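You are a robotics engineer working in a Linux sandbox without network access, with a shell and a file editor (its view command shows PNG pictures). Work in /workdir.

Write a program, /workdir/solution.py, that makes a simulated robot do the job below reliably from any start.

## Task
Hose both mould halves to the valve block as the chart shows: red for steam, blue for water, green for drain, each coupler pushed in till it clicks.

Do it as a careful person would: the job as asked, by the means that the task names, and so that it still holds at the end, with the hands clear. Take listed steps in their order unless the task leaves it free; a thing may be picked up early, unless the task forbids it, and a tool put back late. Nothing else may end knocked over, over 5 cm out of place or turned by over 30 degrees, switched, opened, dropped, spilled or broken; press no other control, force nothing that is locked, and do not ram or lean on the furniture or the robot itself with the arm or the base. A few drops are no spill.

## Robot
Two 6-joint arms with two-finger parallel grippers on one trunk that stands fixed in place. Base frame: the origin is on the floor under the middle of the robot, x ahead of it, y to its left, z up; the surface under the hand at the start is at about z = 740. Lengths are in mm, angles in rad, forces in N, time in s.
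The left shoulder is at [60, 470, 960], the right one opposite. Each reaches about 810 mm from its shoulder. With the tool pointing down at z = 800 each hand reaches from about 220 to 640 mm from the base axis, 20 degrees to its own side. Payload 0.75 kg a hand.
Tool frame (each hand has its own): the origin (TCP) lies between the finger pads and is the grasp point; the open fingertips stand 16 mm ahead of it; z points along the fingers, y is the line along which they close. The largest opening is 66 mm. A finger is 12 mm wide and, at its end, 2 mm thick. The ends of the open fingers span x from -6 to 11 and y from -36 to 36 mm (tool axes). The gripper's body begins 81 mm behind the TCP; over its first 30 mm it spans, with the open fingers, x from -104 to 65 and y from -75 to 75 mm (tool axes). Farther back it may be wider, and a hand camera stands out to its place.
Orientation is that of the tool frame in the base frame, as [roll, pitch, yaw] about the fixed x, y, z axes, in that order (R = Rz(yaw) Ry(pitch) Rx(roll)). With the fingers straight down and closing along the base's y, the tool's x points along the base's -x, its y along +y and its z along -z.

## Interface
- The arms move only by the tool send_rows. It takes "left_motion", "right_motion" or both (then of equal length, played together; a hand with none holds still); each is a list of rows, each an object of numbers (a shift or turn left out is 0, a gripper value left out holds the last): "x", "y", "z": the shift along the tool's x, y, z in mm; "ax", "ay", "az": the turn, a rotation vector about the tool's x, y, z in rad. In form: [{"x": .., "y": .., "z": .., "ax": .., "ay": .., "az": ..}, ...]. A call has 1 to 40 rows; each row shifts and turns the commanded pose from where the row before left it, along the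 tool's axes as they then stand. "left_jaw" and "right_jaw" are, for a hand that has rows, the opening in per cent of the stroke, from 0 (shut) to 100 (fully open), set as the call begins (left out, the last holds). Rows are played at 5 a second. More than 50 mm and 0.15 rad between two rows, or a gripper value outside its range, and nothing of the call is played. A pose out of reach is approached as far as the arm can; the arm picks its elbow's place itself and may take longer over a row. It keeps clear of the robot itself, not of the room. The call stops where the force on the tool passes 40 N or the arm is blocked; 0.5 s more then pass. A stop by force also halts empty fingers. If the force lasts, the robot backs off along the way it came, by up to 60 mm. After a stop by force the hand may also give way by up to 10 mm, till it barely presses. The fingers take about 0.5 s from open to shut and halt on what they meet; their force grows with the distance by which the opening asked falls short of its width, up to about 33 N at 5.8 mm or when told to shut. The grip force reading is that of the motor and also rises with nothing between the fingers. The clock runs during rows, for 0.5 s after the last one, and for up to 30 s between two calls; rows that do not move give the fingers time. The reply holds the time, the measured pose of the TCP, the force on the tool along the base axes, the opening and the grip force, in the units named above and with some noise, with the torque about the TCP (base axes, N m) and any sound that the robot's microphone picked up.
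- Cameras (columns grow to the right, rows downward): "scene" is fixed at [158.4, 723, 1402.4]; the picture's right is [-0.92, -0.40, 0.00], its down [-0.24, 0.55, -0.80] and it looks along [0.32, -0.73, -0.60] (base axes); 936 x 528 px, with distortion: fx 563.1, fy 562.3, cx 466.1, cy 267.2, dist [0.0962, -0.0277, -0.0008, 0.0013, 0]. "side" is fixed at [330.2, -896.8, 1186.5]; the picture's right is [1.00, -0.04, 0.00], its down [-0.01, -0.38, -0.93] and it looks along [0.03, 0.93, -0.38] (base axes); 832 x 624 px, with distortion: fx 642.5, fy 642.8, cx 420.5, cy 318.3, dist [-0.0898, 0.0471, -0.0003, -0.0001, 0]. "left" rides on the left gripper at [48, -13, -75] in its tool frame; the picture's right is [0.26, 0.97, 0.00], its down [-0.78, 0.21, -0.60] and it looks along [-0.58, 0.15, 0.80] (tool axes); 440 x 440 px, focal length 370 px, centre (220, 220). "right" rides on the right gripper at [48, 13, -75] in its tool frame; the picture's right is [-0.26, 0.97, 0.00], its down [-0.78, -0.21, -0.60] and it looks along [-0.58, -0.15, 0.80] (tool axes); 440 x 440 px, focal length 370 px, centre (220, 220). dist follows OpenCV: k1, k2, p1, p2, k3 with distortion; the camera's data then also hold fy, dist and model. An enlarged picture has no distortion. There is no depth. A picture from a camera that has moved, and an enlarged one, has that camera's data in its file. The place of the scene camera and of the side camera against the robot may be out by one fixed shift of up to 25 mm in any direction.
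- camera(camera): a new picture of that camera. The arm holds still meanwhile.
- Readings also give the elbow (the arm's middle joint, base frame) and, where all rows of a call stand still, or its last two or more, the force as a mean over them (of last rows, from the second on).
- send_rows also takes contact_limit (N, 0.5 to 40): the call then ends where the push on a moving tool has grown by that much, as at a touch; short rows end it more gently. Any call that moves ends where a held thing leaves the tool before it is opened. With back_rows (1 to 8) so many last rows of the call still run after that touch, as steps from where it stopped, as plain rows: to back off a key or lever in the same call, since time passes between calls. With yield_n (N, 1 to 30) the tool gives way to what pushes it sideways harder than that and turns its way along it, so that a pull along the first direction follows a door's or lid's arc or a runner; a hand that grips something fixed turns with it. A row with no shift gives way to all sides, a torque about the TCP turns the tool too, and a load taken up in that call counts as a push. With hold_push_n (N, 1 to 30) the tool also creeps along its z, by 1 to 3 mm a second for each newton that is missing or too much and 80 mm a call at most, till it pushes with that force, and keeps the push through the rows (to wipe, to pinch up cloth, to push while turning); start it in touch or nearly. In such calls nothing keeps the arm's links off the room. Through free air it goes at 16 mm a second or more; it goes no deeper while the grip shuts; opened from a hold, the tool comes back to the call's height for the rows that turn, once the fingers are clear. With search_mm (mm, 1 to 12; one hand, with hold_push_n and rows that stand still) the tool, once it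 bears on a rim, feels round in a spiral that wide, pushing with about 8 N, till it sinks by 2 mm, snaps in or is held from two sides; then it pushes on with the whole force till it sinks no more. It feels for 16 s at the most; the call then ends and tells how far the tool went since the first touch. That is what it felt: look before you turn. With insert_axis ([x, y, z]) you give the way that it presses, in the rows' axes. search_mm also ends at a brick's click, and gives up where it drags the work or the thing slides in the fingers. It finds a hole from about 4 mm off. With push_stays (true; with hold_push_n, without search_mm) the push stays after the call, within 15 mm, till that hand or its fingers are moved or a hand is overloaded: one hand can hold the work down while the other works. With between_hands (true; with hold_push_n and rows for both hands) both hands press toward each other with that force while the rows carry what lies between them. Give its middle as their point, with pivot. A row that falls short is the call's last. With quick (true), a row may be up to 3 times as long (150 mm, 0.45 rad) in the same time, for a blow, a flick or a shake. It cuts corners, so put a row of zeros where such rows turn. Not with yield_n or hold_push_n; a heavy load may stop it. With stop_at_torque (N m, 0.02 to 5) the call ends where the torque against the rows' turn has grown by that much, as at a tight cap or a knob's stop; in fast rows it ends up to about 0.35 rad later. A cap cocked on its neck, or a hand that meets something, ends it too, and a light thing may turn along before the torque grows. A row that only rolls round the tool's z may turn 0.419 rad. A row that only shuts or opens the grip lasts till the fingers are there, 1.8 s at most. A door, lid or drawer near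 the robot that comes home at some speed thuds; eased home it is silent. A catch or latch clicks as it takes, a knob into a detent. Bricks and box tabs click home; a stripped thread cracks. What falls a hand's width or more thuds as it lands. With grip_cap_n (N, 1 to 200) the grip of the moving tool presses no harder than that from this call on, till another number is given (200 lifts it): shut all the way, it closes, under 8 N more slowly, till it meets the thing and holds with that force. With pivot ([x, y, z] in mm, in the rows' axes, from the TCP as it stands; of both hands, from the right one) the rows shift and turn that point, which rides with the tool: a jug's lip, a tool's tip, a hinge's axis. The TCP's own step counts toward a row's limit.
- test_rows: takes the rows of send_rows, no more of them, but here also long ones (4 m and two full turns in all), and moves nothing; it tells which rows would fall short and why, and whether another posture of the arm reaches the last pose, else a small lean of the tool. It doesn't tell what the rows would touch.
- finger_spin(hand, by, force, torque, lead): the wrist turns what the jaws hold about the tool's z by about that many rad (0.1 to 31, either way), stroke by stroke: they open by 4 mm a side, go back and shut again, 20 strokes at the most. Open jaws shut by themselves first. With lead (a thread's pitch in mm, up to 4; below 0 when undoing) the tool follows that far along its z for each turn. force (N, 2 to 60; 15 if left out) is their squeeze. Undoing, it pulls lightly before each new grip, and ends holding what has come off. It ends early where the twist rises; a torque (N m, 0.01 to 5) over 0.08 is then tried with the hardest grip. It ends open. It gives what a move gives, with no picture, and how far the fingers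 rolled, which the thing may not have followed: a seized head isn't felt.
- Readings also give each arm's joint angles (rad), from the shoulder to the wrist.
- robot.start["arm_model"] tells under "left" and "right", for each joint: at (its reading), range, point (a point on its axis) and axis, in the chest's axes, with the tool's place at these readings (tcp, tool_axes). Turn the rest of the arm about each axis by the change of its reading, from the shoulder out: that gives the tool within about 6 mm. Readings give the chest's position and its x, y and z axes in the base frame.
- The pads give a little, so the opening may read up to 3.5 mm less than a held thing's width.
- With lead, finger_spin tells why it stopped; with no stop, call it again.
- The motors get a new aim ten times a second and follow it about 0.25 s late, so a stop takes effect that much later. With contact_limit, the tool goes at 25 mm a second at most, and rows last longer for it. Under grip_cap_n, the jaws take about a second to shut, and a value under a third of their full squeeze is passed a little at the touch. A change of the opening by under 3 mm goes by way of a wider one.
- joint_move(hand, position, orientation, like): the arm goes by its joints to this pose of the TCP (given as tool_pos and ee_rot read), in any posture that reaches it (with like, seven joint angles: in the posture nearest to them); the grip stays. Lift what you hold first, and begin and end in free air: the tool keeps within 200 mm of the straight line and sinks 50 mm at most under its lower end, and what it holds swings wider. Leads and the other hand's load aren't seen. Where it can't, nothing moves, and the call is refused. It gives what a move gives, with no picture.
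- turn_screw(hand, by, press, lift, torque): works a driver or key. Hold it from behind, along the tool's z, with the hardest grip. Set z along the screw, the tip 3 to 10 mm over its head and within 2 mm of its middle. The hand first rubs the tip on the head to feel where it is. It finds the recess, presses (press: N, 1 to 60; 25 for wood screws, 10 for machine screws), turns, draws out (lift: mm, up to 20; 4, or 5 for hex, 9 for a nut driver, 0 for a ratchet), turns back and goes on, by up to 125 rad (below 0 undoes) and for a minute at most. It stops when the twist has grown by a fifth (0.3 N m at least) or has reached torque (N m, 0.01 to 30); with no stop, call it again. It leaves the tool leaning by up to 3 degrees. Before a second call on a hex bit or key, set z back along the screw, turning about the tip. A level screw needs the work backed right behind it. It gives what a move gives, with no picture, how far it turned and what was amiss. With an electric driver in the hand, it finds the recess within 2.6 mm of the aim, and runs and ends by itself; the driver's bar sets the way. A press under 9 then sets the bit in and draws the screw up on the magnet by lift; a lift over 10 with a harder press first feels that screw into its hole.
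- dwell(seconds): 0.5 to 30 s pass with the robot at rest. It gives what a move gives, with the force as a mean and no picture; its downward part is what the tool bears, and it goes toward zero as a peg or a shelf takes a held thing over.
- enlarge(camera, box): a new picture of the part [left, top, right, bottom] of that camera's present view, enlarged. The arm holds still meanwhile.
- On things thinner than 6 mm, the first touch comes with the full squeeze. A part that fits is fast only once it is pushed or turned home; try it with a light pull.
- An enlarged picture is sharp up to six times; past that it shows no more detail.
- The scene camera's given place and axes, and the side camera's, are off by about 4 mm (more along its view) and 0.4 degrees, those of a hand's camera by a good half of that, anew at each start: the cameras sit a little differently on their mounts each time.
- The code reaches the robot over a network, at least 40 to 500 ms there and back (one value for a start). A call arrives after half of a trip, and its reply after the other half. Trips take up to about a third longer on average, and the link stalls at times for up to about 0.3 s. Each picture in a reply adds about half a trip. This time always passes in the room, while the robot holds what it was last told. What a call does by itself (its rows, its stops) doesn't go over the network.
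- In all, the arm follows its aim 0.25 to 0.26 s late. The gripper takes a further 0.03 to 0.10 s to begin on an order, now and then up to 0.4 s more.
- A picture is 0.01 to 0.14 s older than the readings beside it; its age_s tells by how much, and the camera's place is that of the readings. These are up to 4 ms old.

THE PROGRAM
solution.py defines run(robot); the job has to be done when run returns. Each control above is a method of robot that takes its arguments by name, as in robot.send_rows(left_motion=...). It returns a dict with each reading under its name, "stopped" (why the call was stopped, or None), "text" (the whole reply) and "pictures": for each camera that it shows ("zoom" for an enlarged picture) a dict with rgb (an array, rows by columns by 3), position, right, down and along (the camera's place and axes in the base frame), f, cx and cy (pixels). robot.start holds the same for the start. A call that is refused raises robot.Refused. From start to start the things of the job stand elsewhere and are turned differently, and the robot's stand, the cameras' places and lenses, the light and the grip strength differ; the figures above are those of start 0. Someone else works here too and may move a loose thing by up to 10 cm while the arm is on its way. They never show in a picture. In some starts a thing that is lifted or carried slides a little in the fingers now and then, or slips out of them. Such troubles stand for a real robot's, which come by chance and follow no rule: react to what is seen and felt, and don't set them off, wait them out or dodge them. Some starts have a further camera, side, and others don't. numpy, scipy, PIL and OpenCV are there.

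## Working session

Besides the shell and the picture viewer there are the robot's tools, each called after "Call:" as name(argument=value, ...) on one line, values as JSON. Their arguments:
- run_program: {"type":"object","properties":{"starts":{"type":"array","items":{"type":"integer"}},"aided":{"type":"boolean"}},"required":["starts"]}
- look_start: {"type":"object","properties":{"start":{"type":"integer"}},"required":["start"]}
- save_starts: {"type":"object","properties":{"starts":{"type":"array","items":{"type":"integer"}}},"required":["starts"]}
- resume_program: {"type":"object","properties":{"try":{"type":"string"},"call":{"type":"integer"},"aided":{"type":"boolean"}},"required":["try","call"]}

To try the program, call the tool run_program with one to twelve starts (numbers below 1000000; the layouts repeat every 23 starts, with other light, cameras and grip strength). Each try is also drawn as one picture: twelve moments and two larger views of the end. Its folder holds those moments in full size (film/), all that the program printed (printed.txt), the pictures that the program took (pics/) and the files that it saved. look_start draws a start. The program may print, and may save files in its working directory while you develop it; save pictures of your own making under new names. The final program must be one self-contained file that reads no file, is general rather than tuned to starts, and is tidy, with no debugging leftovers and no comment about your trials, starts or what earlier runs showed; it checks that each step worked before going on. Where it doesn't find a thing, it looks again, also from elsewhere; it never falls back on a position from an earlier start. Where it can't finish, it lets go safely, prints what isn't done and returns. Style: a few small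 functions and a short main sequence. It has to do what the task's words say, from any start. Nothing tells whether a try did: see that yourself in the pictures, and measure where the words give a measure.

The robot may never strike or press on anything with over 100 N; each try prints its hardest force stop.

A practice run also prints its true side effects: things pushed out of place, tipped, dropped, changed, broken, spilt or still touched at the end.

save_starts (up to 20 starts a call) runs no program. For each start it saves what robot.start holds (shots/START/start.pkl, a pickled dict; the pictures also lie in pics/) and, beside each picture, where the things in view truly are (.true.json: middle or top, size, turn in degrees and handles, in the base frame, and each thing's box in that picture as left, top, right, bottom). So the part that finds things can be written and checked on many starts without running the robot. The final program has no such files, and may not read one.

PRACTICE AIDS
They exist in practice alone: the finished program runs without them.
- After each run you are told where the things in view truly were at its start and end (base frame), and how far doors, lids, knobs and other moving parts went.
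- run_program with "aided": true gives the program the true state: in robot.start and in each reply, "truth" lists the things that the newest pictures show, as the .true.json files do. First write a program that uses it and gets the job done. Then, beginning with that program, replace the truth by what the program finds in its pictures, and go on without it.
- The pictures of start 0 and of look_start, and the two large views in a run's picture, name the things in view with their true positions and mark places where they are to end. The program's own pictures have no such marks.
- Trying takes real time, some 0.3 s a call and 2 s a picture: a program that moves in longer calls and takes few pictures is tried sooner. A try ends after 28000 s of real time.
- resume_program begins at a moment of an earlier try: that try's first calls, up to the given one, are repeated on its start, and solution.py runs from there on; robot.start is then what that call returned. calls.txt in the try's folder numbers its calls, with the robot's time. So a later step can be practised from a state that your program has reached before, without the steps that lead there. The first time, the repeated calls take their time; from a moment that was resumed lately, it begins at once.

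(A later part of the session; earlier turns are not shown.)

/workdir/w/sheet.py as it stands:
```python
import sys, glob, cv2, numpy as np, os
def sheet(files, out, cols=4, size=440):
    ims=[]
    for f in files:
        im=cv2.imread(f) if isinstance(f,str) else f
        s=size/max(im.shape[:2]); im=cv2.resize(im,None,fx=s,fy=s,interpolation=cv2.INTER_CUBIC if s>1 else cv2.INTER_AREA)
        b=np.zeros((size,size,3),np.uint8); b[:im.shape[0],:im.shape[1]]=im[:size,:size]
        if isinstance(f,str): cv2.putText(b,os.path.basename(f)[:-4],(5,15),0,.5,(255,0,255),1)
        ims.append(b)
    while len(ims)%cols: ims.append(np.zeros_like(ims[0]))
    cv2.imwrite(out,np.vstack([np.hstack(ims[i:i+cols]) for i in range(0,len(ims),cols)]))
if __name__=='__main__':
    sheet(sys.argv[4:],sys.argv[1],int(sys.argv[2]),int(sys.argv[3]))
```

Call:
run_program(starts=[145,157,158,159,160,168,167,161,173,175,179,191])

```text
start 145: the program ran to its end; ended at 690 s after 557 calls; force stops 0; side effects: none; picture: runs/022_start145/film.png
truly, at the start (base frame, mm): green hose middle [305.0, 534.0, 745.0]; green coupler middle [423.0, 559.0, 749.0], turned -95.0 degrees; green coupler middle [416.0, 487.0, 749.0], turned -95.0 degrees; red hose middle [362.0, 371.0, 745.0]; red coupler middle [458.0, 452.0, 749.0], turned -67.0 degrees; red coupler middle [482.0, 364.0, 749.0], turned -74.0 degrees; blue hose middle [423.0, 95.0, 764.0]; blue coupler middle [414.0, 203.0, 751.0], turned -159.0 degrees; blue coupler middle [447.0, 202.0, 751.0], turned 158.0 degrees; green hose middle [388.0, 220.0, 757.0]; green coupler middle [464.0, 146.0, 751.0], turned 62.0 degrees; green coupler middle [448.0, 124.0, 753.0], turned 14.0 degrees; blue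 hose middle [261.0, -38.0, 745.0]; blue coupler middle [382.0, -40.0, 749.0], turned -108.0 degrees; blue coupler middle [359.0, -109.0, 749.0], turned -108.0 degrees; red hose middle [285.0, -229.0, 745.0]
truly, at the end (base frame, mm): green hose middle [399.0, 247.0, 766.0]; green coupler middle [506.0, 340.0, 780.0], turned -89.0 degrees; green coupler middle [506.0, 157.0, 780.0], turned -92.0 degrees; red hose middle [399.0, 342.0, 771.0]; red coupler middle [506.0, 439.0, 780.0], turned -89.0 degrees; red coupler middle [506.0, 248.0, 780.0], turned -91.0 degrees; blue hose middle [399.0, 297.0, 771.0]; blue coupler middle [506.0, 203.0, 780.0], turned 89.0 degrees; blue coupler middle [506.0, 390.0, 780.0], turned 91.0 degrees; green hose middle [399.0, -83.0, 774.0]; green coupler middle [506.0, -180.0, 780.0], turned 89.0 degrees; green coupler middle [506.0, 12.0, 780.0], turned 91.0 degrees; blue hose middle [400.0, -25.0, 770.0]; blue coupler middle [506.0, 57.0, 780.0], turned -89.0 degrees; blue coupler middle [506.0, -129.0, 780.0], turned -93.0 degrees; red hose middle [401.0, -4.0, 766.0]
red hose B: something is in the way of the fingers.
green hose B: the hose is caught.

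start 157: the program ran to its end; ended at 742 s after 508 calls; force stops 0; side effects: none; picture: runs/022_start157/film.png
truly, at the start (base frame, mm): green hose middle [353.0, 494.0, 745.0]; green coupler middle [456.0, 557.0, 749.0], turned -76.0 degrees; green coupler middle [474.0, 487.0, 749.0], turned -76.0 degrees; red hose middle [379.0, 391.0, 745.0]; red coupler middle [488.0, 442.0, 749.0], turned -82.0 degrees; red coupler middle [498.0, 371.0, 749.0], turned -82.0 degrees; blue hose middle [325.0, 274.0, 745.0]; blue coupler middle [443.0, 254.0, 749.0], turned -117.0 degrees; blue coupler middle [411.0, 190.0, 749.0], turned -117.0 degrees; green hose middle [401.0, 107.0, 745.0]; green coupler middle [519.0, 84.0, 749.0], turned -118.0 degrees; green coupler middle [485.0, 21.0, 749.0], turned -118.0 degrees; blue hose middle [390.0, -25.0, 745.0]; blue coupler middle [509.0, -44.0, 749.0], turned -116.0 degrees; blue coupler middle [477.0, -108.0, 749.0], turned -116.0 degrees; red hose middle [284.0, -222.0, 745.0]
truly, at the end (base frame, mm): green hose middle [449.0, 247.0, 763.0]; green coupler middle [556.0, 339.0, 780.0], turned -89.0 degrees; green coupler middle [556.0, 157.0, 780.0], turned -91.0 degrees; red hose middle [449.0, 343.0, 768.0]; red coupler middle [556.0, 439.0, 780.0], turned -88.0 degrees; red coupler middle [556.0, 248.0, 780.0], turned -91.0 degrees; blue hose middle [449.0, 295.0, 765.0]; blue coupler middle [556.0, 389.0, 780.0], turned -89.0 degrees; blue coupler middle [556.0, 203.0, 780.0], turned -92.0 degrees; green hose middle [449.0, -84.0, 771.0]; green coupler middle [556.0, 11.0, 780.0], turned -88.0 degrees; green coupler middle [556.0, -180.0, 780.0], turned -91.0 degrees; blue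 hose middle [449.0, -36.0, 769.0]; blue coupler middle [556.0, 57.0, 780.0], turned -88.0 degrees; blue coupler middle [556.0, -130.0, 780.0], turned -91.0 degrees; red hose middle [449.0, 13.0, 767.0]

start 158: the program ran to its end; ended at 672 s after 572 calls; force stops 1, the hardest at 40 N; side effects: none; picture: runs/022_start158/film.png
truly, at the start (base frame, mm): green hose middle [404.0, 301.0, 745.0]; green coupler middle [481.0, 394.0, 750.0], turned -57.0 degrees; green coupler middle [520.0, 330.0, 749.0], turned -58.0 degrees; red hose middle [350.0, 331.0, 752.0]; red coupler middle [472.0, 339.0, 751.0], turned -106.0 degrees; red coupler middle [447.0, 253.0, 751.0], turned -112.0 degrees; blue hose middle [399.0, 123.0, 745.0]; blue coupler middle [519.0, 148.0, 749.0], turned -94.0 degrees; blue coupler middle [506.0, 76.0, 749.0], turned -93.0 degrees; green hose middle [321.0, 53.0, 745.0]; green coupler middle [438.0, 21.0, 749.0], turned -122.0 degrees; green coupler middle [398.0, -39.0, 749.0], turned -123.0 degrees; blue hose middle [358.0, -235.0, 745.0]; blue coupler middle [431.0, -140.0, 749.0], turned -55.0 degrees; blue coupler middle [473.0, -199.0, 749.0], turned -55.0 degrees; red hose middle [369.0, -432.0, 745.0]
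truly, at the end (base frame, mm): green hose middle [449.0, 146.0, 766.0]; green coupler middle [556.0, 239.0, 780.0], turned -88.0 degrees; green coupler middle [556.0, 57.0, 780.0], turned -92.0 degrees; red hose middle [450.0, 236.0, 770.0]; red coupler middle [556.0, 339.0, 780.0], turned -88.0 degrees; red coupler middle [556.0, 148.0, 780.0], turned -91.0 degrees; blue hose middle [451.0, 195.0, 767.0]; blue coupler middle [556.0, 290.0, 780.0], turned -90.0 degrees; blue coupler middle [556.0, 103.0, 780.0], turned -92.0 degrees; green hose middle [449.0, -184.0, 769.0]; green coupler middle [556.0, -89.0, 780.0], turned -88.0 degrees; green coupler middle [556.0, -279.0, 780.0], turned -91.0 degrees; blue hose middle [449.0, -136.0, 768.0]; blue coupler middle [556.0, -43.0, 780.0], turned -88.0 degrees; blue coupler middle [556.0, -229.0, 780.0], turned -91.0 degrees; red hose middle [449.0, -88.0, 765.0]
red hose A: a move was stopped.
red hose A: the port is out of reach with this grip.
red hose A: the port is out of reach with this grip.

start 159: the program ran to its end; ended at 720 s after 541 calls; force stops 0; side effects: none; picture: runs/022_start159/film.png
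truly, at the start (base frame, mm): green hose middle [277.0, 565.0, 745.0]; green coupler middle [391.0, 527.0, 749.0], turned -126.0 degrees; green coupler middle [350.0, 469.0, 749.0], turned -125.0 degrees; red hose middle [329.0, 362.0, 745.0]; red coupler middle [439.0, 411.0, 749.0], turned -83.0 degrees; red coupler middle [448.0, 340.0, 749.0], turned -83.0 degrees; blue hose middle [278.0, 182.0, 745.0]; blue coupler middle [383.0, 240.0, 749.0], turned -78.0 degrees; blue coupler middle [397.0, 169.0, 749.0], turned -78.0 degrees; green hose middle [301.0, 3.0, 745.0]; green coupler middle [398.0, 74.0, 749.0], turned -71.0 degrees; green coupler middle [421.0, 6.0, 749.0], turned -71.0 degrees; blue hose middle [270.0, -134.0, 745.0]; blue coupler middle [348.0, -42.0, 749.0], turned -57.0 degrees; blue coupler middle [387.0, -103.0, 749.0], turned -57.0 degrees; red hose middle [366.0, -294.0, 745.0]
truly, at the end (base frame, mm): green hose middle [399.0, 247.0, 763.0]; green coupler middle [506.0, 340.0, 780.0], turned -89.0 degrees; green coupler middle [506.0, 157.0, 780.0], turned -92.0 degrees; red hose middle [399.0, 344.0, 768.0]; red coupler middle [506.0, 440.0, 780.0], turned -89.0 degrees; red coupler middle [506.0, 249.0, 780.0], turned -92.0 degrees; blue hose middle [399.0, 295.0, 765.0]; blue coupler middle [506.0, 390.0, 780.0], turned -89.0 degrees; blue coupler middle [506.0, 203.0, 780.0], turned -92.0 degrees; green hose middle [399.0, -85.0, 769.0]; green coupler middle [506.0, 12.0, 780.0], turned -88.0 degrees; green coupler middle [506.0, -179.0, 780.0], turned -91.0 degrees; blue hose middle [399.0, -36.0, 766.0]; blue coupler middle [506.0, 58.0, 780.0], turned -88.0 degrees; blue coupler middle [506.0, -129.0, 780.0], turned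 -91.0 degrees; red hose middle [399.0, 12.0, 764.0]

start 160: the program ran to its end; ended at 719 s after 491 calls; force stops 0; side effects: none; picture: runs/022_start160/film.png
truly, at the start (base frame, mm): green hose middle [347.0, 344.0, 745.0]; green coupler middle [445.0, 413.0, 749.0], turned -72.0 degrees; green coupler middle [467.0, 345.0, 749.0], turned -72.0 degrees; red hose middle [295.0, 185.0, 745.0]; red coupler middle [414.0, 197.0, 749.0], turned -101.0 degrees; red coupler middle [400.0, 127.0, 749.0], turned -101.0 degrees; blue hose middle [275.0, 1.0, 745.0]; blue coupler middle [375.0, 68.0, 749.0], turned -73.0 degrees; blue coupler middle [395.0, -1.0, 749.0], turned -73.0 degrees; green hose middle [329.0, -99.0, 745.0]; green coupler middle [444.0, -64.0, 749.0], turned -90.0 degrees; green coupler middle [444.0, -136.0, 749.0], turned -90.0 degrees; blue hose middle [291.0, -252.0, 745.0]; blue coupler middle [406.0, -217.0, 749.0], turned -90.0 degrees; blue coupler middle [406.0, -289.0, 749.0], turned -90.0 degrees; red hose middle [355.0, -425.0, 745.0]
truly, at the end (base frame, mm): green hose middle [399.0, 97.0, 765.0]; green coupler middle [506.0, 189.0, 780.0], turned -89.0 degrees; green coupler middle [506.0, 7.0, 780.0], turned -91.0 degrees; red hose middle [399.0, 193.0, 769.0]; red coupler middle [506.0, 290.0, 780.0], turned -89.0 degrees; red coupler middle [506.0, 98.0, 780.0], turned -91.0 degrees; blue hose middle [399.0, 144.0, 767.0]; blue coupler middle [506.0, 239.0, 780.0], turned -89.0 degrees; blue coupler middle [506.0, 53.0, 780.0], turned -91.0 degrees; green hose middle [400.0, -235.0, 768.0]; green coupler middle [506.0, -139.0, 780.0], turned -89.0 degrees; green coupler middle [506.0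, -330.0, 780.0], turned -90.0 degrees; blue hose middle [399.0, -186.0, 766.0]; blue coupler middle [506.0, -93.0, 780.0], turned -89.0 degrees; blue coupler middle [506.0, -279.0, 780.0], turned -91.0 degrees; red hose middle [399.0, -139.0, 763.0]

start 168: the program ran to its end; ended at 993 s after 680 calls; force stops 2, the hardest at 41 N; side effects: none; picture: runs/022_start168/film.png
truly, at the start (base frame, mm): green hose middle [305.0, 534.0, 745.0]; green coupler middle [423.0, 559.0, 749.0], turned -95.0 degrees; green coupler middle [416.0, 487.0, 749.0], turned -95.0 degrees; red hose middle [362.0, 371.0, 745.0]; red coupler middle [458.0, 452.0, 749.0], turned -67.0 degrees; red coupler middle [482.0, 364.0, 749.0], turned -74.0 degrees; blue hose middle [423.0, 95.0, 764.0]; blue coupler middle [414.0, 203.0, 751.0], turned -159.0 degrees; blue coupler middle [447.0, 202.0, 751.0], turned 158.0 degrees; green hose middle [388.0, 220.0, 757.0]; green coupler middle [464.0, 146.0, 751.0], turned 62.0 degrees; green coupler middle [448.0, 124.0, 753.0], turned 14.0 degrees; blue hose middle [261.0, -38.0, 745.0]; blue coupler middle [382.0, -40.0, 749.0], turned -108.0 degrees; blue coupler middle [359.0, -109.0, 749.0], turned -108.0 degrees; red hose middle [285.0, -229.0, 745.0]
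truly, at the end (base frame, mm): green hose middle [399.0, 247.0, 769.0]; green coupler middle [506.0, 339.0, 780.0], turned -89.0 degrees; green coupler middle [506.0, 156.0, 779.0], turned -92.0 degrees; red hose middle [399.0, 342.0, 768.0]; red coupler middle [506.0, 439.0, 780.0], turned -89.0 degrees; red coupler middle [506.0, 249.0, 780.0], turned -92.0 degrees; blue hose middle [398.0, 297.0, 775.0]; blue coupler middle [506.0, 203.0, 780.0], turned 89.0 degrees; blue coupler middle [506.0, 389.0, 779.0], turned 91.0 degrees; green hose middle [400.0, -79.0, 773.0]; green coupler middle [506.0, 11.0, 780.0], turned -88.0 degrees; green coupler middle [506.0, -179.0, 780.0], turned -92.0 degrees; blue hose middle [398.0, -37.0, 768.0]; blue coupler middle [506.0, 57.0, 780.0], turned -87.0 degrees; blue coupler middle [506.0, -129.0, 780.0], turned -91.0 degrees; red hose middle [399.0, 11.0, 764.0]
green hose A: something is in the way of the fingers.
green hose B: a move was stopped.
green hose B: something is in the way of the fingers.
green hose B: the hose is caught.
green hose B: the hose is caught.

start 167: the program ran to its end; ended at 642 s after 538 calls; force stops 5, the hardest at 45 N; side effects: none; picture: runs/022_start167/film.png
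truly, at the start (base frame, mm): green hose middle [352.0, 517.0, 745.0]; green coupler middle [466.0, 480.0, 749.0], turned -125.0 degrees; green coupler middle [425.0, 421.0, 749.0], turned -125.0 degrees; red hose middle [322.0, 394.0, 753.0]; red coupler middle [428.0, 375.0, 751.0], turned 92.0 degrees; red coupler middle [425.0, 345.0, 750.0], turned 52.0 degrees; blue hose middle [331.0, 248.0, 745.0]; blue coupler middle [447.0, 223.0, 749.0], turned -119.0 degrees; blue coupler middle [415.0, 160.0, 749.0], turned -120.0 degrees; green hose middle [315.0, 34.0, 745.0]; green coupler middle [432.0, 65.0, 749.0], turned -92.0 degrees; green coupler middle [428.0, -7.0, 749.0], turned -92.0 degrees; blue hose middle [259.0, -113.0, 745.0]; blue coupler middle [379.0, -104.0, 749.0], turned -103.0 degrees; blue coupler middle [363.0, -174.0, 749.0], turned -103.0 degrees; red hose middle [432.0, -360.0, 745.0]
truly, at the end (base frame, mm): green hose middle [399.0, 197.0, 767.0]; green coupler middle [506.0, 290.0, 780.0], turned -89.0 degrees; green coupler middle [506.0, 107.0, 780.0], turned -91.0 degrees; red hose middle [417.0, 297.0, 780.0]; red coupler middle [506.0, 389.0, 780.0], turned 93.0 degrees; red coupler middle [506.0, 199.0, 780.0], turned 88.0 degrees; blue hose middle [399.0, 245.0, 768.0]; blue coupler middle [506.0, 340.0, 780.0], turned -89.0 degrees; blue coupler middle [506.0, 153.0, 780.0], turned -92.0 degrees; green hose middle [399.0, -134.0, 770.0]; green coupler middle [506.0, -38.0, 780.0], turned -89.0 degrees; green coupler middle [506.0, -229.0, 780.0], turned -91.0 degrees; blue hose middle [399.0, -87.0, 765.0]; blue coupler middle [506.0, 8.0, 780.0], turned -89.0 degrees; blue coupler middle [506.0, -179.0, 780.0], turned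 -92.0 degrees; red hose middle [398.0, -37.0, 770.0]
blue hose B: a move was stopped.
blue hose B: the port is out of reach with this grip.

start 161: the program ran to its end; ended at 606 s after 533 calls; force stops 1, the hardest at 40 N; side effects: none; picture: runs/022_start161/film.png
truly, at the start (base frame, mm): green hose middle [367.0, 251.0, 752.0]; green coupler middle [428.0, 351.0, 749.0], turned -47.0 degrees; green coupler middle [466.0, 316.0, 750.0], turned -40.0 degrees; red hose middle [320.0, 234.0, 749.0]; red coupler middle [438.0, 214.0, 750.0], turned -117.0 degrees; red coupler middle [409.0, 156.0, 749.0], turned -112.0 degrees; blue hose middle [317.0, -11.0, 745.0]; blue coupler middle [416.0, 58.0, 749.0], turned -73.0 degrees; blue coupler middle [437.0, -11.0, 749.0], turned -73.0 degrees; green hose middle [342.0, -106.0, 745.0]; green coupler middle [457.0, -70.0, 749.0], turned -90.0 degrees; green coupler middle [457.0, -142.0, 749.0], turned -90.0 degrees; blue hose middle [273.0, -248.0, 745.0]; blue coupler middle [369.0, -176.0, 749.0], turned -70.0 degrees; blue coupler middle [393.0, -244.0, 749.0], turned -70.0 degrees; red hose middle [362.0, -413.0, 745.0]
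truly, at the end (base frame, mm): green hose middle [399.0, 96.0, 766.0]; green coupler middle [506.0, 189.0, 780.0], turned -88.0 degrees; green coupler middle [506.0, 7.0, 780.0], turned -92.0 degrees; red hose middle [399.0, 193.0, 770.0]; red coupler middle [506.0, 290.0, 780.0], turned -89.0 degrees; red coupler middle [506.0, 99.0, 780.0], turned -91.0 degrees; blue hose middle [399.0, 145.0, 767.0]; blue coupler middle [506.0, 240.0, 780.0], turned -89.0 degrees; blue coupler middle [506.0, 53.0, 780.0], turned -91.0 degrees; green hose middle [399.0, -235.0, 769.0]; green coupler middle [506.0, -138.0, 780.0], turned -88.0 degrees; green coupler middle [506.0, -329.0, 780.0], turned -91.0 degrees; blue hose middle [399.0, -186.0, 766.0]; blue coupler middle [506.0, -92.0, 780.0], turned -88.0 degrees; blue coupler middle [506.0, -279.0, 780.0], turned -91.0 degrees; red hose middle [399.0, -138.0, 763.0]
red hose A: a move was stopped.

start 173: the program ran to its end; ended at 793 s after 524 calls; force stops 12, the hardest at 48 N; side effects: none; picture: runs/022_start173/film.png
truly, at the start (base frame, mm): green hose middle [387.0, 450.0, 745.0]; green coupler middle [469.0, 539.0, 749.0], turned -60.0 degrees; green coupler middle [505.0, 476.0, 749.0], turned -60.0 degrees; red hose middle [288.0, 322.0, 745.0]; red coupler middle [394.0, 378.0, 749.0], turned -80.0 degrees; red coupler middle [407.0, 307.0, 749.0], turned -80.0 degrees; blue hose middle [377.0, 130.0, 745.0]; blue coupler middle [415.0, 249.0, 749.0], turned -36.0 degrees; blue coupler middle [491.0, 182.0, 750.0], turned -48.0 degrees; green hose middle [436.0, 192.0, 764.0]; green coupler middle [519.0, 130.0, 750.0], turned 65.0 degrees; green coupler middle [506.0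, 102.0, 751.0], turned 23.0 degrees; blue hose middle [279.0, -67.0, 745.0]; blue coupler middle [391.0, -22.0, 749.0], turned -86.0 degrees; blue coupler middle [397.0, -94.0, 749.0], turned -85.0 degrees; red hose middle [305.0, -262.0, 745.0]
truly, at the end (base frame, mm): green hose middle [449.0, 248.0, 762.0]; green coupler middle [556.0, 340.0, 780.0], turned -89.0 degrees; green coupler middle [556.0, 157.0, 780.0], turned -92.0 degrees; red hose middle [449.0, 343.0, 771.0]; red coupler middle [556.0, 440.0, 780.0], turned -88.0 degrees; red coupler middle [556.0, 249.0, 780.0], turned -92.0 degrees; blue hose middle [449.0, 297.0, 767.0]; blue coupler middle [556.0, 389.0, 780.0], turned -88.0 degrees; blue coupler middle [556.0, 203.0, 780.0], turned -91.0 degrees; green hose middle [337.0, 311.0, 747.0]; green coupler middle [378.0, 196.0, 749.0], turned -169.0 degrees; green coupler middle [408.0, 238.0, 751.0], turned -132.0 degrees; blue hose middle [451.0, -24.0, 768.0]; blue coupler middle [556.0, 58.0, 779.0], turned -88.0 degrees; blue coupler middle [556.0, -129.0, 780.0], turned -93.0 degrees; red hose middle [451.0, -4.0, 765.0]
blue hose B: something is in the way of the fingers.
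green hose B: something is in the way of the fingers.
green hose B: a move was stopped.
green hose B: a move was stopped.
green hose B: a move was stopped.
green hose B: a move was stopped.
green hose B: a move was stopped.
green hose B: a move was stopped.
green hose B: a move was stopped.
green hose B: a move was stopped.
green hose B: a move was stopped.
green hose B: a move was stopped.
green hose B: a move was stopped.
green hose B: a move was stopped.
Not done: green at mould B is not connected.

start 175: the program ran to its end; ended at 592 s after 496 calls; force stops 0; side effects: none; picture: runs/022_start175/film.png
truly, at the start (base frame, mm): green hose middle [353.0, 416.0, 745.0]; green coupler middle [440.0, 499.0, 749.0], turned -64.0 degrees; green coupler middle [473.0, 435.0, 749.0], turned -65.0 degrees; red hose middle [303.0, 301.0, 754.0]; red coupler middle [414.0, 294.0, 750.0], turned 100.0 degrees; red coupler middle [407.0, 268.0, 750.0], turned 59.0 degrees; blue hose middle [355.0, 214.0, 745.0]; blue coupler middle [472.0, 181.0, 749.0], turned -121.0 degrees; blue coupler middle [432.0, 124.0, 749.0], turned -121.0 degrees; green hose middle [313.0, -16.0, 745.0]; green coupler middle [418.0, 42.0, 749.0], turned -79.0 degrees; green coupler middle [433.0, -28.0, 749.0], turned -78.0 degrees; blue hose middle [398.0, -129.0, 745.0]; blue coupler middle [518.0, -118.0, 749.0], turned -102.0 degrees; blue coupler middle [502.0, -188.0, 749.0], turned -102.0 degrees; red hose middle [266.0, -163.0, 747.0]
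truly, at the end (base frame, mm): green hose middle [449.0, 198.0, 763.0]; green coupler middle [556.0, 290.0, 780.0], turned -89.0 degrees; green coupler middle [556.0, 107.0, 780.0], turned -92.0 degrees; red hose middle [449.0, 296.0, 776.0]; red coupler middle [556.0, 199.0, 780.0], turned 89.0 degrees; red coupler middle [556.0, 390.0, 780.0], turned 91.0 degrees; blue hose middle [448.0, 246.0, 767.0]; blue coupler middle [555.0, 339.0, 780.0], turned -88.0 degrees; blue coupler middle [556.0, 153.0, 780.0], turned -91.0 degrees; green hose middle [449.0, -134.0, 771.0]; green coupler middle [556.0, -38.0, 780.0], turned -88.0 degrees; green coupler middle [556.0, -229.0, 780.0], turned -91.0 degrees; blue hose middle [449.0, -85.0, 769.0]; blue coupler middle [556.0, 7.0, 780.0], turned -88.0 degrees; blue coupler middle [556.0, -179.0, 780.0], turned -92.0 degrees; red hose middle [448.0, -38.0, 768.0]
blue hose A: the fingers did not close on the hose.
blue hose A: the fingers did not close on the hose.

start 179: the program ran to its end; ended at 1020 s after 809 calls; force stops 1, the hardest at 40 N; side effects: none; picture: runs/022_start179/film.png
truly, at the start (base frame, mm): green hose middle [345.0, 485.0, 747.0]; green coupler middle [457.0, 514.0, 749.0], turned -91.0 degrees; green coupler middle [458.0, 482.0, 750.0], turned -74.0 degrees; red hose middle [385.0, 431.0, 749.0]; red coupler middle [498.0, 398.0, 749.0], turned -121.0 degrees; red coupler middle [479.0, 366.0, 750.0], turned -108.0 degrees; blue hose middle [354.0, 247.0, 745.0]; blue coupler middle [470.0, 214.0, 749.0], turned -123.0 degrees; blue coupler middle [431.0, 153.0, 749.0], turned -123.0 degrees; green hose middle [388.0, 137.0, 748.0]; green coupler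 middle [503.0, 153.0, 749.0], turned -96.0 degrees; green coupler middle [496.0, 81.0, 750.0], turned -95.0 degrees; blue hose middle [390.0, 15.0, 745.0]; blue coupler middle [501.0, -31.0, 749.0], turned -130.0 degrees; blue coupler middle [455.0, -86.0, 749.0], turned -130.0 degrees; red hose middle [301.0, -251.0, 745.0]
truly, at the end (base frame, mm): green hose middle [449.0, 246.0, 766.0]; green coupler middle [556.0, 339.0, 780.0], turned -89.0 degrees; green coupler middle [556.0, 157.0, 780.0], turned -91.0 degrees; red hose middle [449.0, 344.0, 776.0]; red coupler middle [556.0, 248.0, 780.0], turned 89.0 degrees; red coupler middle [556.0, 439.0, 780.0], turned 92.0 degrees; blue hose middle [449.0, 295.0, 768.0]; blue coupler middle [556.0, 389.0, 780.0], turned -89.0 degrees; blue coupler middle [556.0, 203.0, 780.0], turned -92.0 degrees; green hose middle [450.0, -76.0, 768.0]; green coupler middle [556.0, 11.0, 780.0], turned -88.0 degrees; green coupler middle [556.0, -179.0, 780.0], turned -91.0 degrees; blue hose middle [449.0, -36.0, 764.0]; blue coupler middle [556.0, 57.0, 780.0], turned -88.0 degrees; blue coupler middle [556.0, -129.0, 780.0], turned -91.0 degrees; red hose middle [422.0, 35.0, 763.0]
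red hose B: something is in the way of the fingers.
red hose B: something is in the way of the fingers.
red hose B: something is in the way of the fingers.
red hose B: the coupler is not where it was.
red hose B: the fingers did not close on the hose.
red hose B: something is in the way of the fingers.
red hose B: the hose is caught.
red hose B: something is in the way of the fingers.
red hose B: the coupler is not where it was.
red hose B: the fingers did not close on the hose.
red hose B: the hose is caught.
red hose B: the coupler is not where it was.
Not done: red at mould B is not connected.

start 191: the program ran to its end; ended at 870 s after 659 calls; force stops 0; side effects: none; picture: runs/022_start191/film.png
truly, at the start (base frame, mm): green hose middle [305.0, 534.0, 745.0]; green coupler middle [423.0, 559.0, 749.0], turned -95.0 degrees; green coupler middle [416.0, 487.0, 749.0], turned -95.0 degrees; red hose middle [361.0, 371.0, 745.0]; red coupler middle [458.0, 452.0, 749.0], turned -67.0 degrees; red coupler middle [482.0, 364.0, 749.0], turned -74.0 degrees; blue hose middle [422.0, 95.0, 764.0]; blue coupler middle [414.0, 204.0, 751.0], turned -159.0 degrees; blue coupler middle [447.0, 202.0, 751.0], turned 158.0 degrees; green hose middle [388.0, 221.0, 757.0]; green coupler middle [464.0, 146.0, 751.0], turned 62.0 degrees; green coupler middle [448.0, 124.0, 753.0], turned 14.0 degrees; blue hose middle [261.0, -38.0, 745.0]; blue coupler middle [382.0, -40.0, 749.0], turned -108.0 degrees; blue coupler middle [359.0, -109.0, 749.0], turned -108.0 degrees; red hose middle [285.0, -228.0, 745.0]
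truly, at the end (base frame, mm): green hose middle [398.0, 247.0, 767.0]; green coupler middle [506.0, 340.0, 780.0], turned -89.0 degrees; green coupler middle [506.0, 157.0, 780.0], turned -92.0 degrees; red hose middle [399.0, 341.0, 772.0]; red coupler middle [506.0, 440.0, 780.0], turned -88.0 degrees; red coupler middle [506.0, 248.0, 780.0], turned -91.0 degrees; blue hose middle [399.0, 297.0, 772.0]; blue coupler middle [506.0, 203.0, 780.0], turned 89.0 degrees; blue coupler middle [506.0, 390.0, 780.0], turned 91.0 degrees; green hose middle [399.0, -84.0, 775.0]; green coupler middle [506.0, -179.0, 780.0], turned 89.0 degrees; green coupler middle [506.0, 12.0, 780.0], turned 92.0 degrees; blue hose middle [399.0, -36.0, 768.0]; blue coupler middle [506.0, 57.0, 780.0], turned -88.0 degrees; blue coupler middle [506.0, -129.0, 780.0], turned -91.0 degrees; red hose middle [399.0, 12.0, 763.0]
red hose B: something is in the way of the fingers.
red hose B: the fingers closed on 0 mm, which is no coupler.
green hose B: the hose is caught.
blue hose A: a move was stopped.
```

```bash
cd /workdir; python3 w/ev.py runs/022_*; grep -h 'sight hose' runs/022_*/log.txt | awk '{printf "%s/%s/%s ", $3,$4,$5}'; echo; grep -h '^askew' runs/022_*/log.txt | awk '{printf "%s ", $2}'
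```

```text
022_start145  r6@1(relay)_ l6@6~ X(something is i); l6@9pp!p ok; r9@14ppp!p ok; r10@21L217 r7@30~pp!p ok; r10@35~pp!p ok; l8@43L189^8 X(hose is caught); r8@50L203 r8@59pp!p ok; r11@64pp!p ok; l5@69pp!p ok; l2@74pp!p ok; l1@79L196 l4@87pp!p ok; l1@92ppp!p ok; l3@97L196 l3@105pp!p ok; l0@110ppp!p ok;
022_start157  r6@1(relay)_ l6@6~pp!p ok; r9@11pp!p ok; l7@16L196 r7@24pp!p ok; r10@30pp!p ok; r11@35L175 r8@43~pp!p ok; r11@49ppp!p ok; l5@54pp!p ok; l2@59ppp!p ok; l1@64L196 l4@72pp!p ok; l1@77pppp!p ok; l3@83L196 l3@91pp!p ok; l0@96ppppp!p ok;
022_start158  r6@1ppp!p ok; r9@7pp!p ok; r10@14L189 r7@22pp!p ok; r10@28pp!p ok; r11@33L203 r8@41~pp!p ok; r11@46pp!p ok; l5@51pp!p ok; l2@56pp!p ok; l1@61L189 l4@69pp!p ok; l1@75pp!p ok; l3@81L112(later); l0@84L98FR X(a move was sto); l0@90L91 l0@93~pp!p ok; l3@98~_ X(port is out of); l3@103_ X(port is out of); l3@108L119 l3@115 l3@116~pp!p ok; AGAIN1 l1@124pp
022_start159  r6@1(relay)_ l6@6pp!p ok; r9@11pp!p ok; r10@16L189 r7@24pNpp!p ok; r10@31ppp!p ok; r11@37L189 r8@45pp!p ok; r11@51pp!p ok; l5@56pp!p ok; l2@61pp!p ok; l1@66L210 l4@74L189 l4@82pp!p ok; l1@87ppp!p ok; l0@94L189 l3@102pp!p ok; l0@107ppppp!p ok;
022_start160  r6@1pp!p ok; r9@8 r9@9pp!p ok; r10@15L196 r7@23~pp!p ok; r10@28pp!p ok; r11@33L189 r8@41pp!p ok; r11@47pp!p ok; l5@52pp!p ok; l2@59pp!p ok; l1@64L147 l4@72~pp!p ok; l1@79ppp!p ok; l0@84L203 l3@92~pp!p ok; l0@97pp!p ok;
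022_start161  r6@1pp!p ok; r9@8pp!p ok; r10@15L210 r7@23~pp!p ok; r10@29pp!p ok; r11@34L189 r8@42pp!p ok; r11@48pp!p ok; l5@53pp!p ok; l2@59ppp!p ok; l1@64L196 l4@72pp!p ok; l1@77pp!p ok; l3@82L63(later); l3@85L49_FR X(a move was sto); l0@92L196^20 l3@100L196 l3@108pp!p ok; l0@113pp!p ok;
022_start167  r6@1ppp!pFR ok; r9@8pp!p ok; r7@15L224R X(a move was sto); r10@23L0 r10@26~ppp!p ok; r7@31~pppBRGRpFRpFRGRpFRGRpFRGR<N_ X(port is out of); r7@37~pp!p ok; r11@42L196 r8@50ppp!p ok; r11@56pp!p ok; l5@61pp!p ok; l2@66ppp!p ok; l1@71L196 l4@79pp!p ok; l1@84ppp!p ok; l0@91L196^8 l0@101ppp!p ok; l3@106ppp!p ok;
022_start168  r6@1(relay)_ l6@6pp!p ok; r9@11pp!p ok; r10@18L217 r7@27~pp!p ok; r10@32~pp!p ok; l8@39L161(later); l5@42pp!p ok; l2@47 X(something is i); l2@50pp!p ok; l1@55L196(later); l3@58L231 l3@66~pp!p ok; l0@71ppp!p ok; l8@78L154~FR X(a move was sto); l8@85L154~ X(something is i); l11@92(relay)L21~_ r11@98~pp!p ok; l8@105L119^24 X(hose is caught); l8@112L133^38FR X(hose is caught); r8@118pp!p ok; l1@123L217 l4@131~pp!p ok; l1@136pppp< ok; AGAIN1 l1@145p!p AGAIN5 l5@145pp AGAIN6 l6@145pp AGAIN11 r11@145pp
022_start173  r6@1(relay)_ l6@6pp!p ok; r9@11ppp!p ok; r10@18L217 r7@26~pp!p ok; r10@32~ X(something is i); r10@37~pp!p ok; l8@42L21(later); l5@45pp!p ok; l2@50pp!p ok; l1@57L196 l4@65ppp!p ok; l1@70pppp!p ok; l0@75L210 l3@83~pp!p ok; l0@88~ppppp<Npppp!p ok; l8@95L0 X(something is i); l8@100L0~pp!p ok;FR X(a move was sto);FR X(a move was sto);FR X(a move was sto);FR X(a move was sto);FR X(a move was sto);FR X(a move was sto);FR X(a move was sto);FR X(a move was sto);FR X(a move was sto);FR X(a move was sto);FR X(a move was sto);FR X(a move was sto);POP
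022_start175  r6@1~pp!p ok; r9@6pp!p ok; r10@12L196 r7@20pp!p ok; r10@26pp!p ok; r11@32L196 r8@40pp!p ok; r11@46pp!p ok; l5@51pp!p ok; l2@56ppp!p ok; l1@61L189 X(fingers did no); l1@67L189 X(fingers did no); l1@73pp!p ok; l4@78pp!p ok; l0@85L189 l3@93pp!p ok; l0@100ppp!p ok;
022_start179  r6@1(relay)_ l6@6ppp!p ok; r9@11 X(something is i); r9@14 X(something is i); r9@17L77 r9@24 X(something is i); r9@27L105^8OR r9@36 l9@37(relay) r9@38 l9@39(relay) X(is not where i); r9@42L77FR X(fingers did no); r9@49L63 r9@56 X(something is i); r10@59L231 r7@68~ppp!p ok; r10@73pp!p ok; l11@78(relay)L196 r8@86pp!p ok; r11@91pp!p ok; l5@96pp!p ok; l2@101pp!p ok; l1@106L189 l4@114pp!p ok; l1@119ppp!p ok; l0@126L182^10 l3@134ppp!p ok; l0@139pppp!p ok; r9@145L112 X(hose is caught); r9@160L56 r9@167~ X(something is i); r9@170L119OR r9@177 r9@178 X(is not where i); r9@181L140^8 X(fingers did no); r9@188L147 X(hose is caught); r9@195 X(is not where i);
022_start191  r6@1(relay)_ l6@6~ X(something is i); l6@9~ X(fingers closed); l6@14L203^8 r6@22(relay)~_ l6@27~pp!p ok; r9@32pp!p ok; l7@38L217 r7@46~pp!p ok; r10@53~pp!p ok; l8@61L189 X(hose is caught); r8@68L196 r8@76pp!p ok; r11@82pp!p ok; l5@87pp!p ok; l2@92pp!p ok; l1@99L189^12 l4@107OR X(a move was sto); l4@109L189 l4@117~pp!p ok; l1@122pp!p ok; l3@127L196 l3@135pp!p ok; l0@140ppppp!p ok;
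0/0/0.88 8/0/0.87 0/0/0.88 4/2/0.88 0/0/0.90 0/0/0.88 0/-1/0.88 2/0/0.88 0/0/0.89 0/0/0.88 2/-2/0.87 0/0/0.87 0/1/0.91 0/0/0.89 0/1/0.89 0/1/0.86 0/0/0.88 0/0/0.89 0/0/0.88 0/1/0.88 0/1/0.88 0/1/0.88 0/0/0.89 0/0/0.89 0/-1/0.87 0/0/0.88 20/0/0.86 6/2/0.87 2/0/0.88 0/-1/0.88 2/0/0.88 8/-1/0.89 0/1/0.88 0/-1/0.89 24/0/0.88 38/-1/0.85 6/0/0.88 4/-1/0.88 0/0/0.88 2/0/0.88 0/0/0.88 0/0/0.89 2/0/0.87 6/1/0.79 4/-1/0.90 0/2/0.90 8/0/0.92 0/0/0.74 2/0/0.89 0/1/0.88 4/0/0.91 0/0/0.88 10/-1/0.89 0/0/0.90 4/0/0.90 6/1/0.88 8/1/0.89 6/1/0.90 8/-1/0.91 0/0/0.88 6/0/0.89 0/-1/0.90 12/-1/0.88 2/0/0.89 0/1/0.89 
0.73 1.47 1.20 -1.52 -1.63 1.62 1.96 1.48 -1.67 -1.44 2.10 -1.53 2.20 0.00 -1.24 1.79 -1.05 1.55 -1.46 -1.25 1.79 -0.84 1.29 -1.03 1.70 -1.55 -1.49 -1.38 0.54 1.55 -1.67 1.22 0.70 0.34 0.00 0.00 -2.20 2.14 -1.69 -1.03 1.56 1.57 -1.29 -1.52 1.33 0.00 -0.00 -0.00 0.00 0.41 1.68 -1.47 -1.62 -0.00 0.00 -0.00 -0.00 -0.00 1.88 0.71 1.48 1.54 1.34 1.26 -1.64 
```

```bash
cd /workdir; d=runs/022_start173; ls $d | grep '^k' | tail -22 | tr '\n' ' '; python3 w/sheet.py w/s1.jpg 6 300 $d/k04[2-4]* $d/k09[3-9]* $d/k1*; awk '/PIC 10[3-9] held/,0' $d/log.txt | cut -c1-230 | grep -v '^   off' | grep -v '^   tip' | tail -62 | head -34;  tail -5 $d/log.txt | cut -c1-250
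```

```text
k085_close.jpg k086_held.jpg k087_held.jpg k088_over.jpg k089_close.jpg k090_close.jpg k091_held.jpg k092_held.jpg k093_held.jpg k094_held.jpg k095_over.jpg k096_hose.jpg k097_hose.jpg k098_close.jpg k099_close.jpg k100_over.jpg k101_hose.jpg k102_hose.jpg k103_close.jpg k104_close.jpg k105_held.jpg k106_held.jpg PIC 105 held
   grip 2.42 10.80
l t 756.30 at [490.7  13.  793.8] lag [ -3  -1  24  -6 -26   6] F [-0.1 -1.8  2.1] w 16.60
l t 757.40 at [500.5  13.8 789.1] lag [ -6  -5  11  -1 -25   1] F [-10.5   9.7   2.6] w 16.60
l t 758.70 at [513.5  15.  789.8] lag [ -4  -7  11   0 -19  -2] F [-10.6  10.8   3.4] w 16.60
find held <G [ 3.3  1.2 10.1] [-0.95, 0.01, 0.3] q0.56> was <G [ 3.2  1.2 10.1] [-0.95, 0.01, 0.3] q0.49> covered 0.00 0.91
PIC 106 held
   grip 2.50 10.82
port [-0.19 -0.16 -0.31] 0.58
l t 760.40 at [518.1  14.  791. ] lag [ -4  -3   6  -3 -16  -1] F [-12.2  10.7   3.2] w 16.60
l t 761.50 at [525.9  15.5 789.5] lag [ -1  -4   4  -5 -13  -1] F [-11.7  10.5   1.9] w 16.60
l t 762.80 at [528.3  14.2 789.9] lag [ -2  -6  10  -3 -20   4] F [-10.1   8.4   2.5] w 16.60
l t 764.30 at [535.4  14.5 789.7] lag [ -5  -2   0   6 -15  -5] F [-13.3  11.9   3.5] w 16.60
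PUSH 15.00 -0.00
l t 765.60 at [540.9  15.5 790.9] lag [-70  -6  -9 -25 -24   3] F [-25.3  11.7   1.9] w 16.60
PUSH 22.00 -0.00
l t 767.20 at [548.2  15.6 790. ] lag [-93 -21   5 -49 -22  14] F [-22.9   5.5  -2.4] w 16.60 heard: snap
PUSH 22.00 -0.00
l t 769.00 at [552.2  15.1 788.8] lag [-97 -16  -8 -49 -19  15] F [-26.9   7.9  -1.6] w 16.60
l t 770.20 at [552.6  14.6 788.6] lag [  1 -21  47  -4 -41   5] F [-18.   16.1   6.1] w 16.60
DONE 8
l t 772.30 at [542.4  26.  873.7] lag [ -1 -63  28   2 -30   4] F [  1.9  -2.7 -10.4] w 29.60
l t 773.80 at [505.2  52.1 851.8] lag [ 108 -464  422   11  241 -274] F [-5.5  5.8 -4.9] w 65.50 stopped in row 3 (left hand): the force on the tool passed its limit at 40 N (the readings are from after the stop); the commanded po
RESYNC
FAILED [11] a move was stopped
l t 775.30 at [486.1  78.9 838.6] lag [ 116 -382  285   19  225 -212] F [-7.   6.9 -4.3] w 65.50 stopped in row 4 (left hand): the force on the tool passed its limit at 40 N (the readings are from after the stop); the commanded po
RESYNC
FAILED [11] a move was stopped
l t 776.70 at [478.8  97.8 830. ] lag [ 126 -365  227   34  207 -195] F [-3.8  5.4 -4.2] w 65.90 stopped in row 3 (left hand): the force on the tool passed its limit at 40 N (the readings are from after the stop); the commanded po
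RESYNC
FAILED [11] a move was stopped
l t 778.00 at [476.5 110.  825.4] lag [ 139 -349  181   38  215 -191] F [-1.1  1.9 -5.6] w 65.90 stopped in row 3 (left hand): the force on the tool passed its limit at 43 N (the readings are from after the stop); the commanded po
RESYNC
FAILED [11] a move was stopped
RESYNC
   off [  87.1   34.8 -127.5] [ 3.2 -1.4 20.9]
FAILED [11] a move was stopped
l t 792.50 at [ 300.4  439.8 1001.3] lag [  6  -6   6 -10  11  16] F [ 5.5 -2.   1.6] w 65.50 heard: pop
   off [ 0.4 -0.2  1.3] [-0.7 -0.7 -0.4]
```

View /workdir/w/s1.jpg

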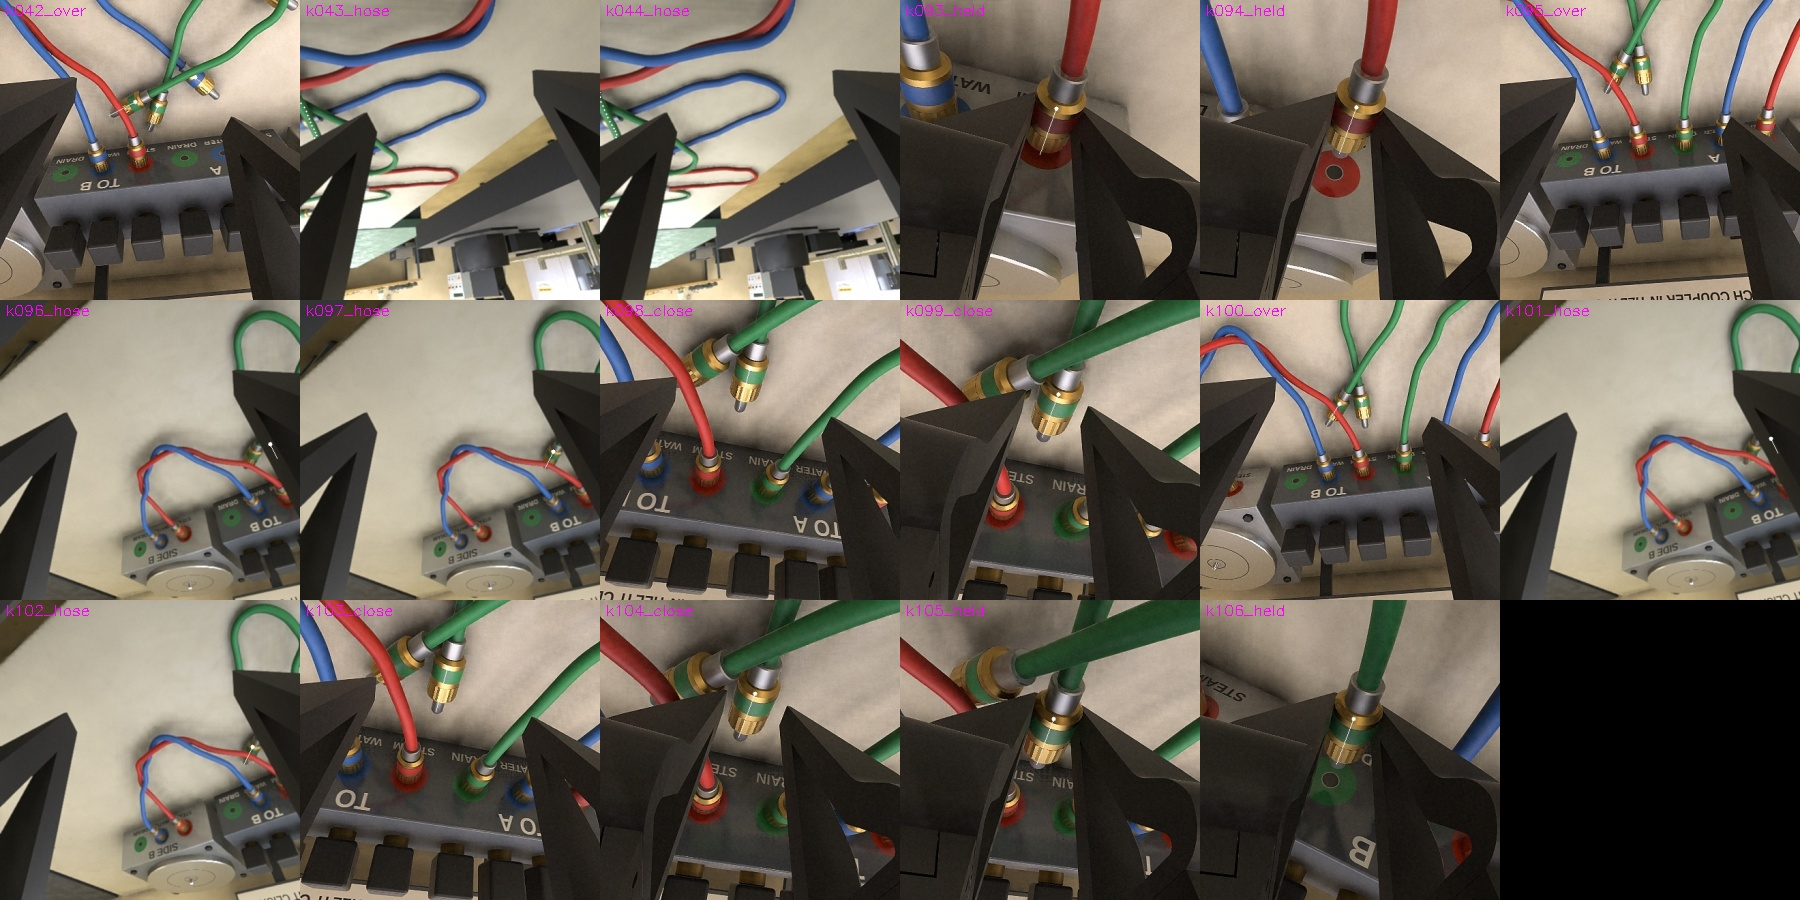

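View /workdir/runs/022_start173/film.png

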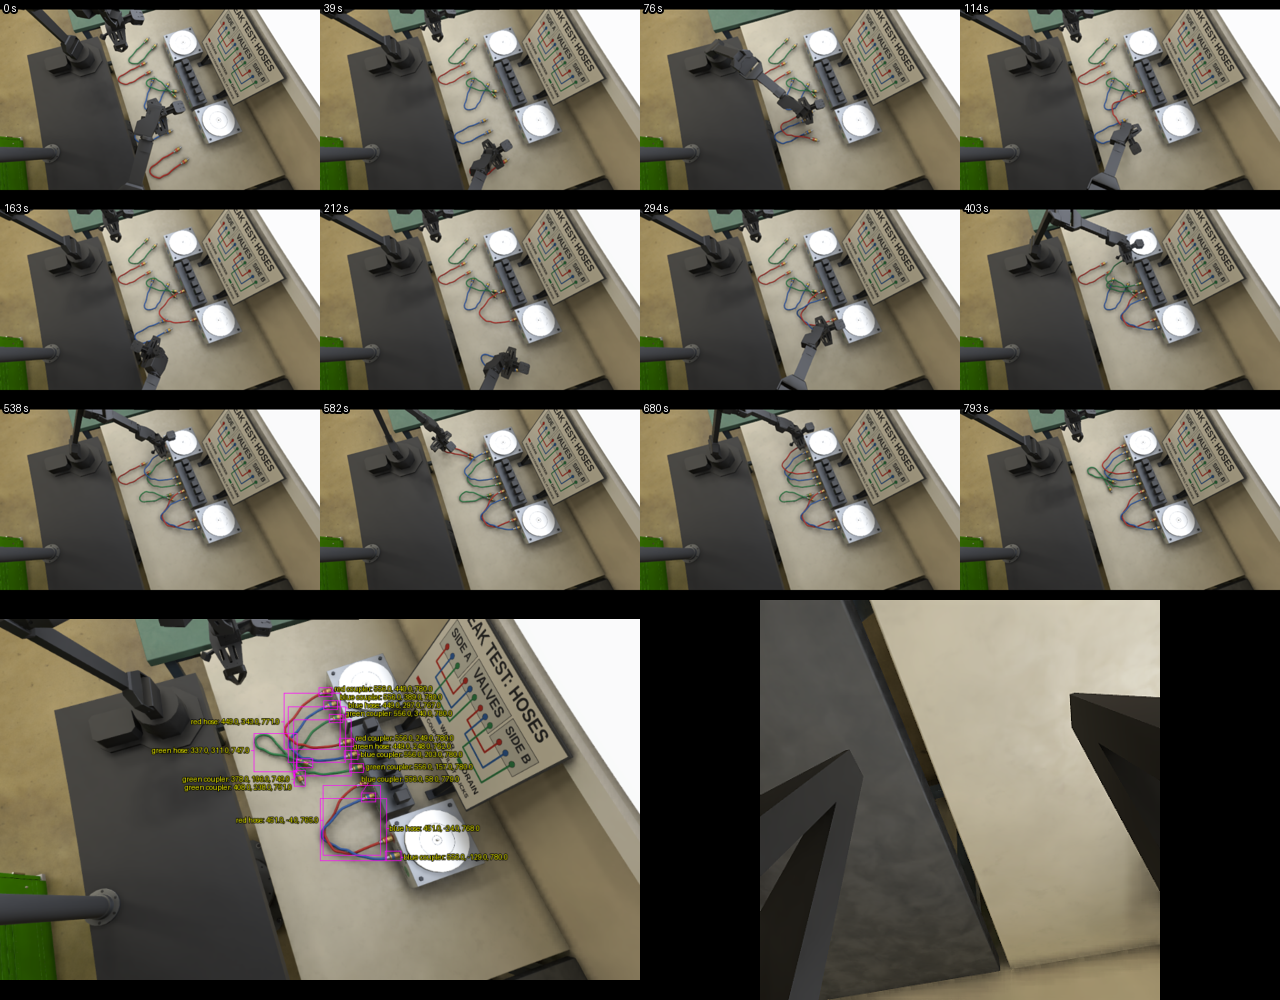

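```bash
cd /workdir; d=runs/022_start179; python3 w/sheet.py w/s1.jpg 8 230 $(ls $d/k*.jpg | sed -n '6,58p'); grep -n -E '^(76[6-9]|77[0-5])' runs/022_start173/calls.txt | head; grep -E ' 77[0-3]\.' runs/022_start173/calls.txt | cut -c1-120; head -3 runs/022_start173/calls.txt | cut -c1-150
```

```text
510 770.2 s send_rows
511 772.3 s send_rows
512 773.8 s send_rows
1 3.0 s send_rows
2 3.4 s camera
3 4.1 s camera
```

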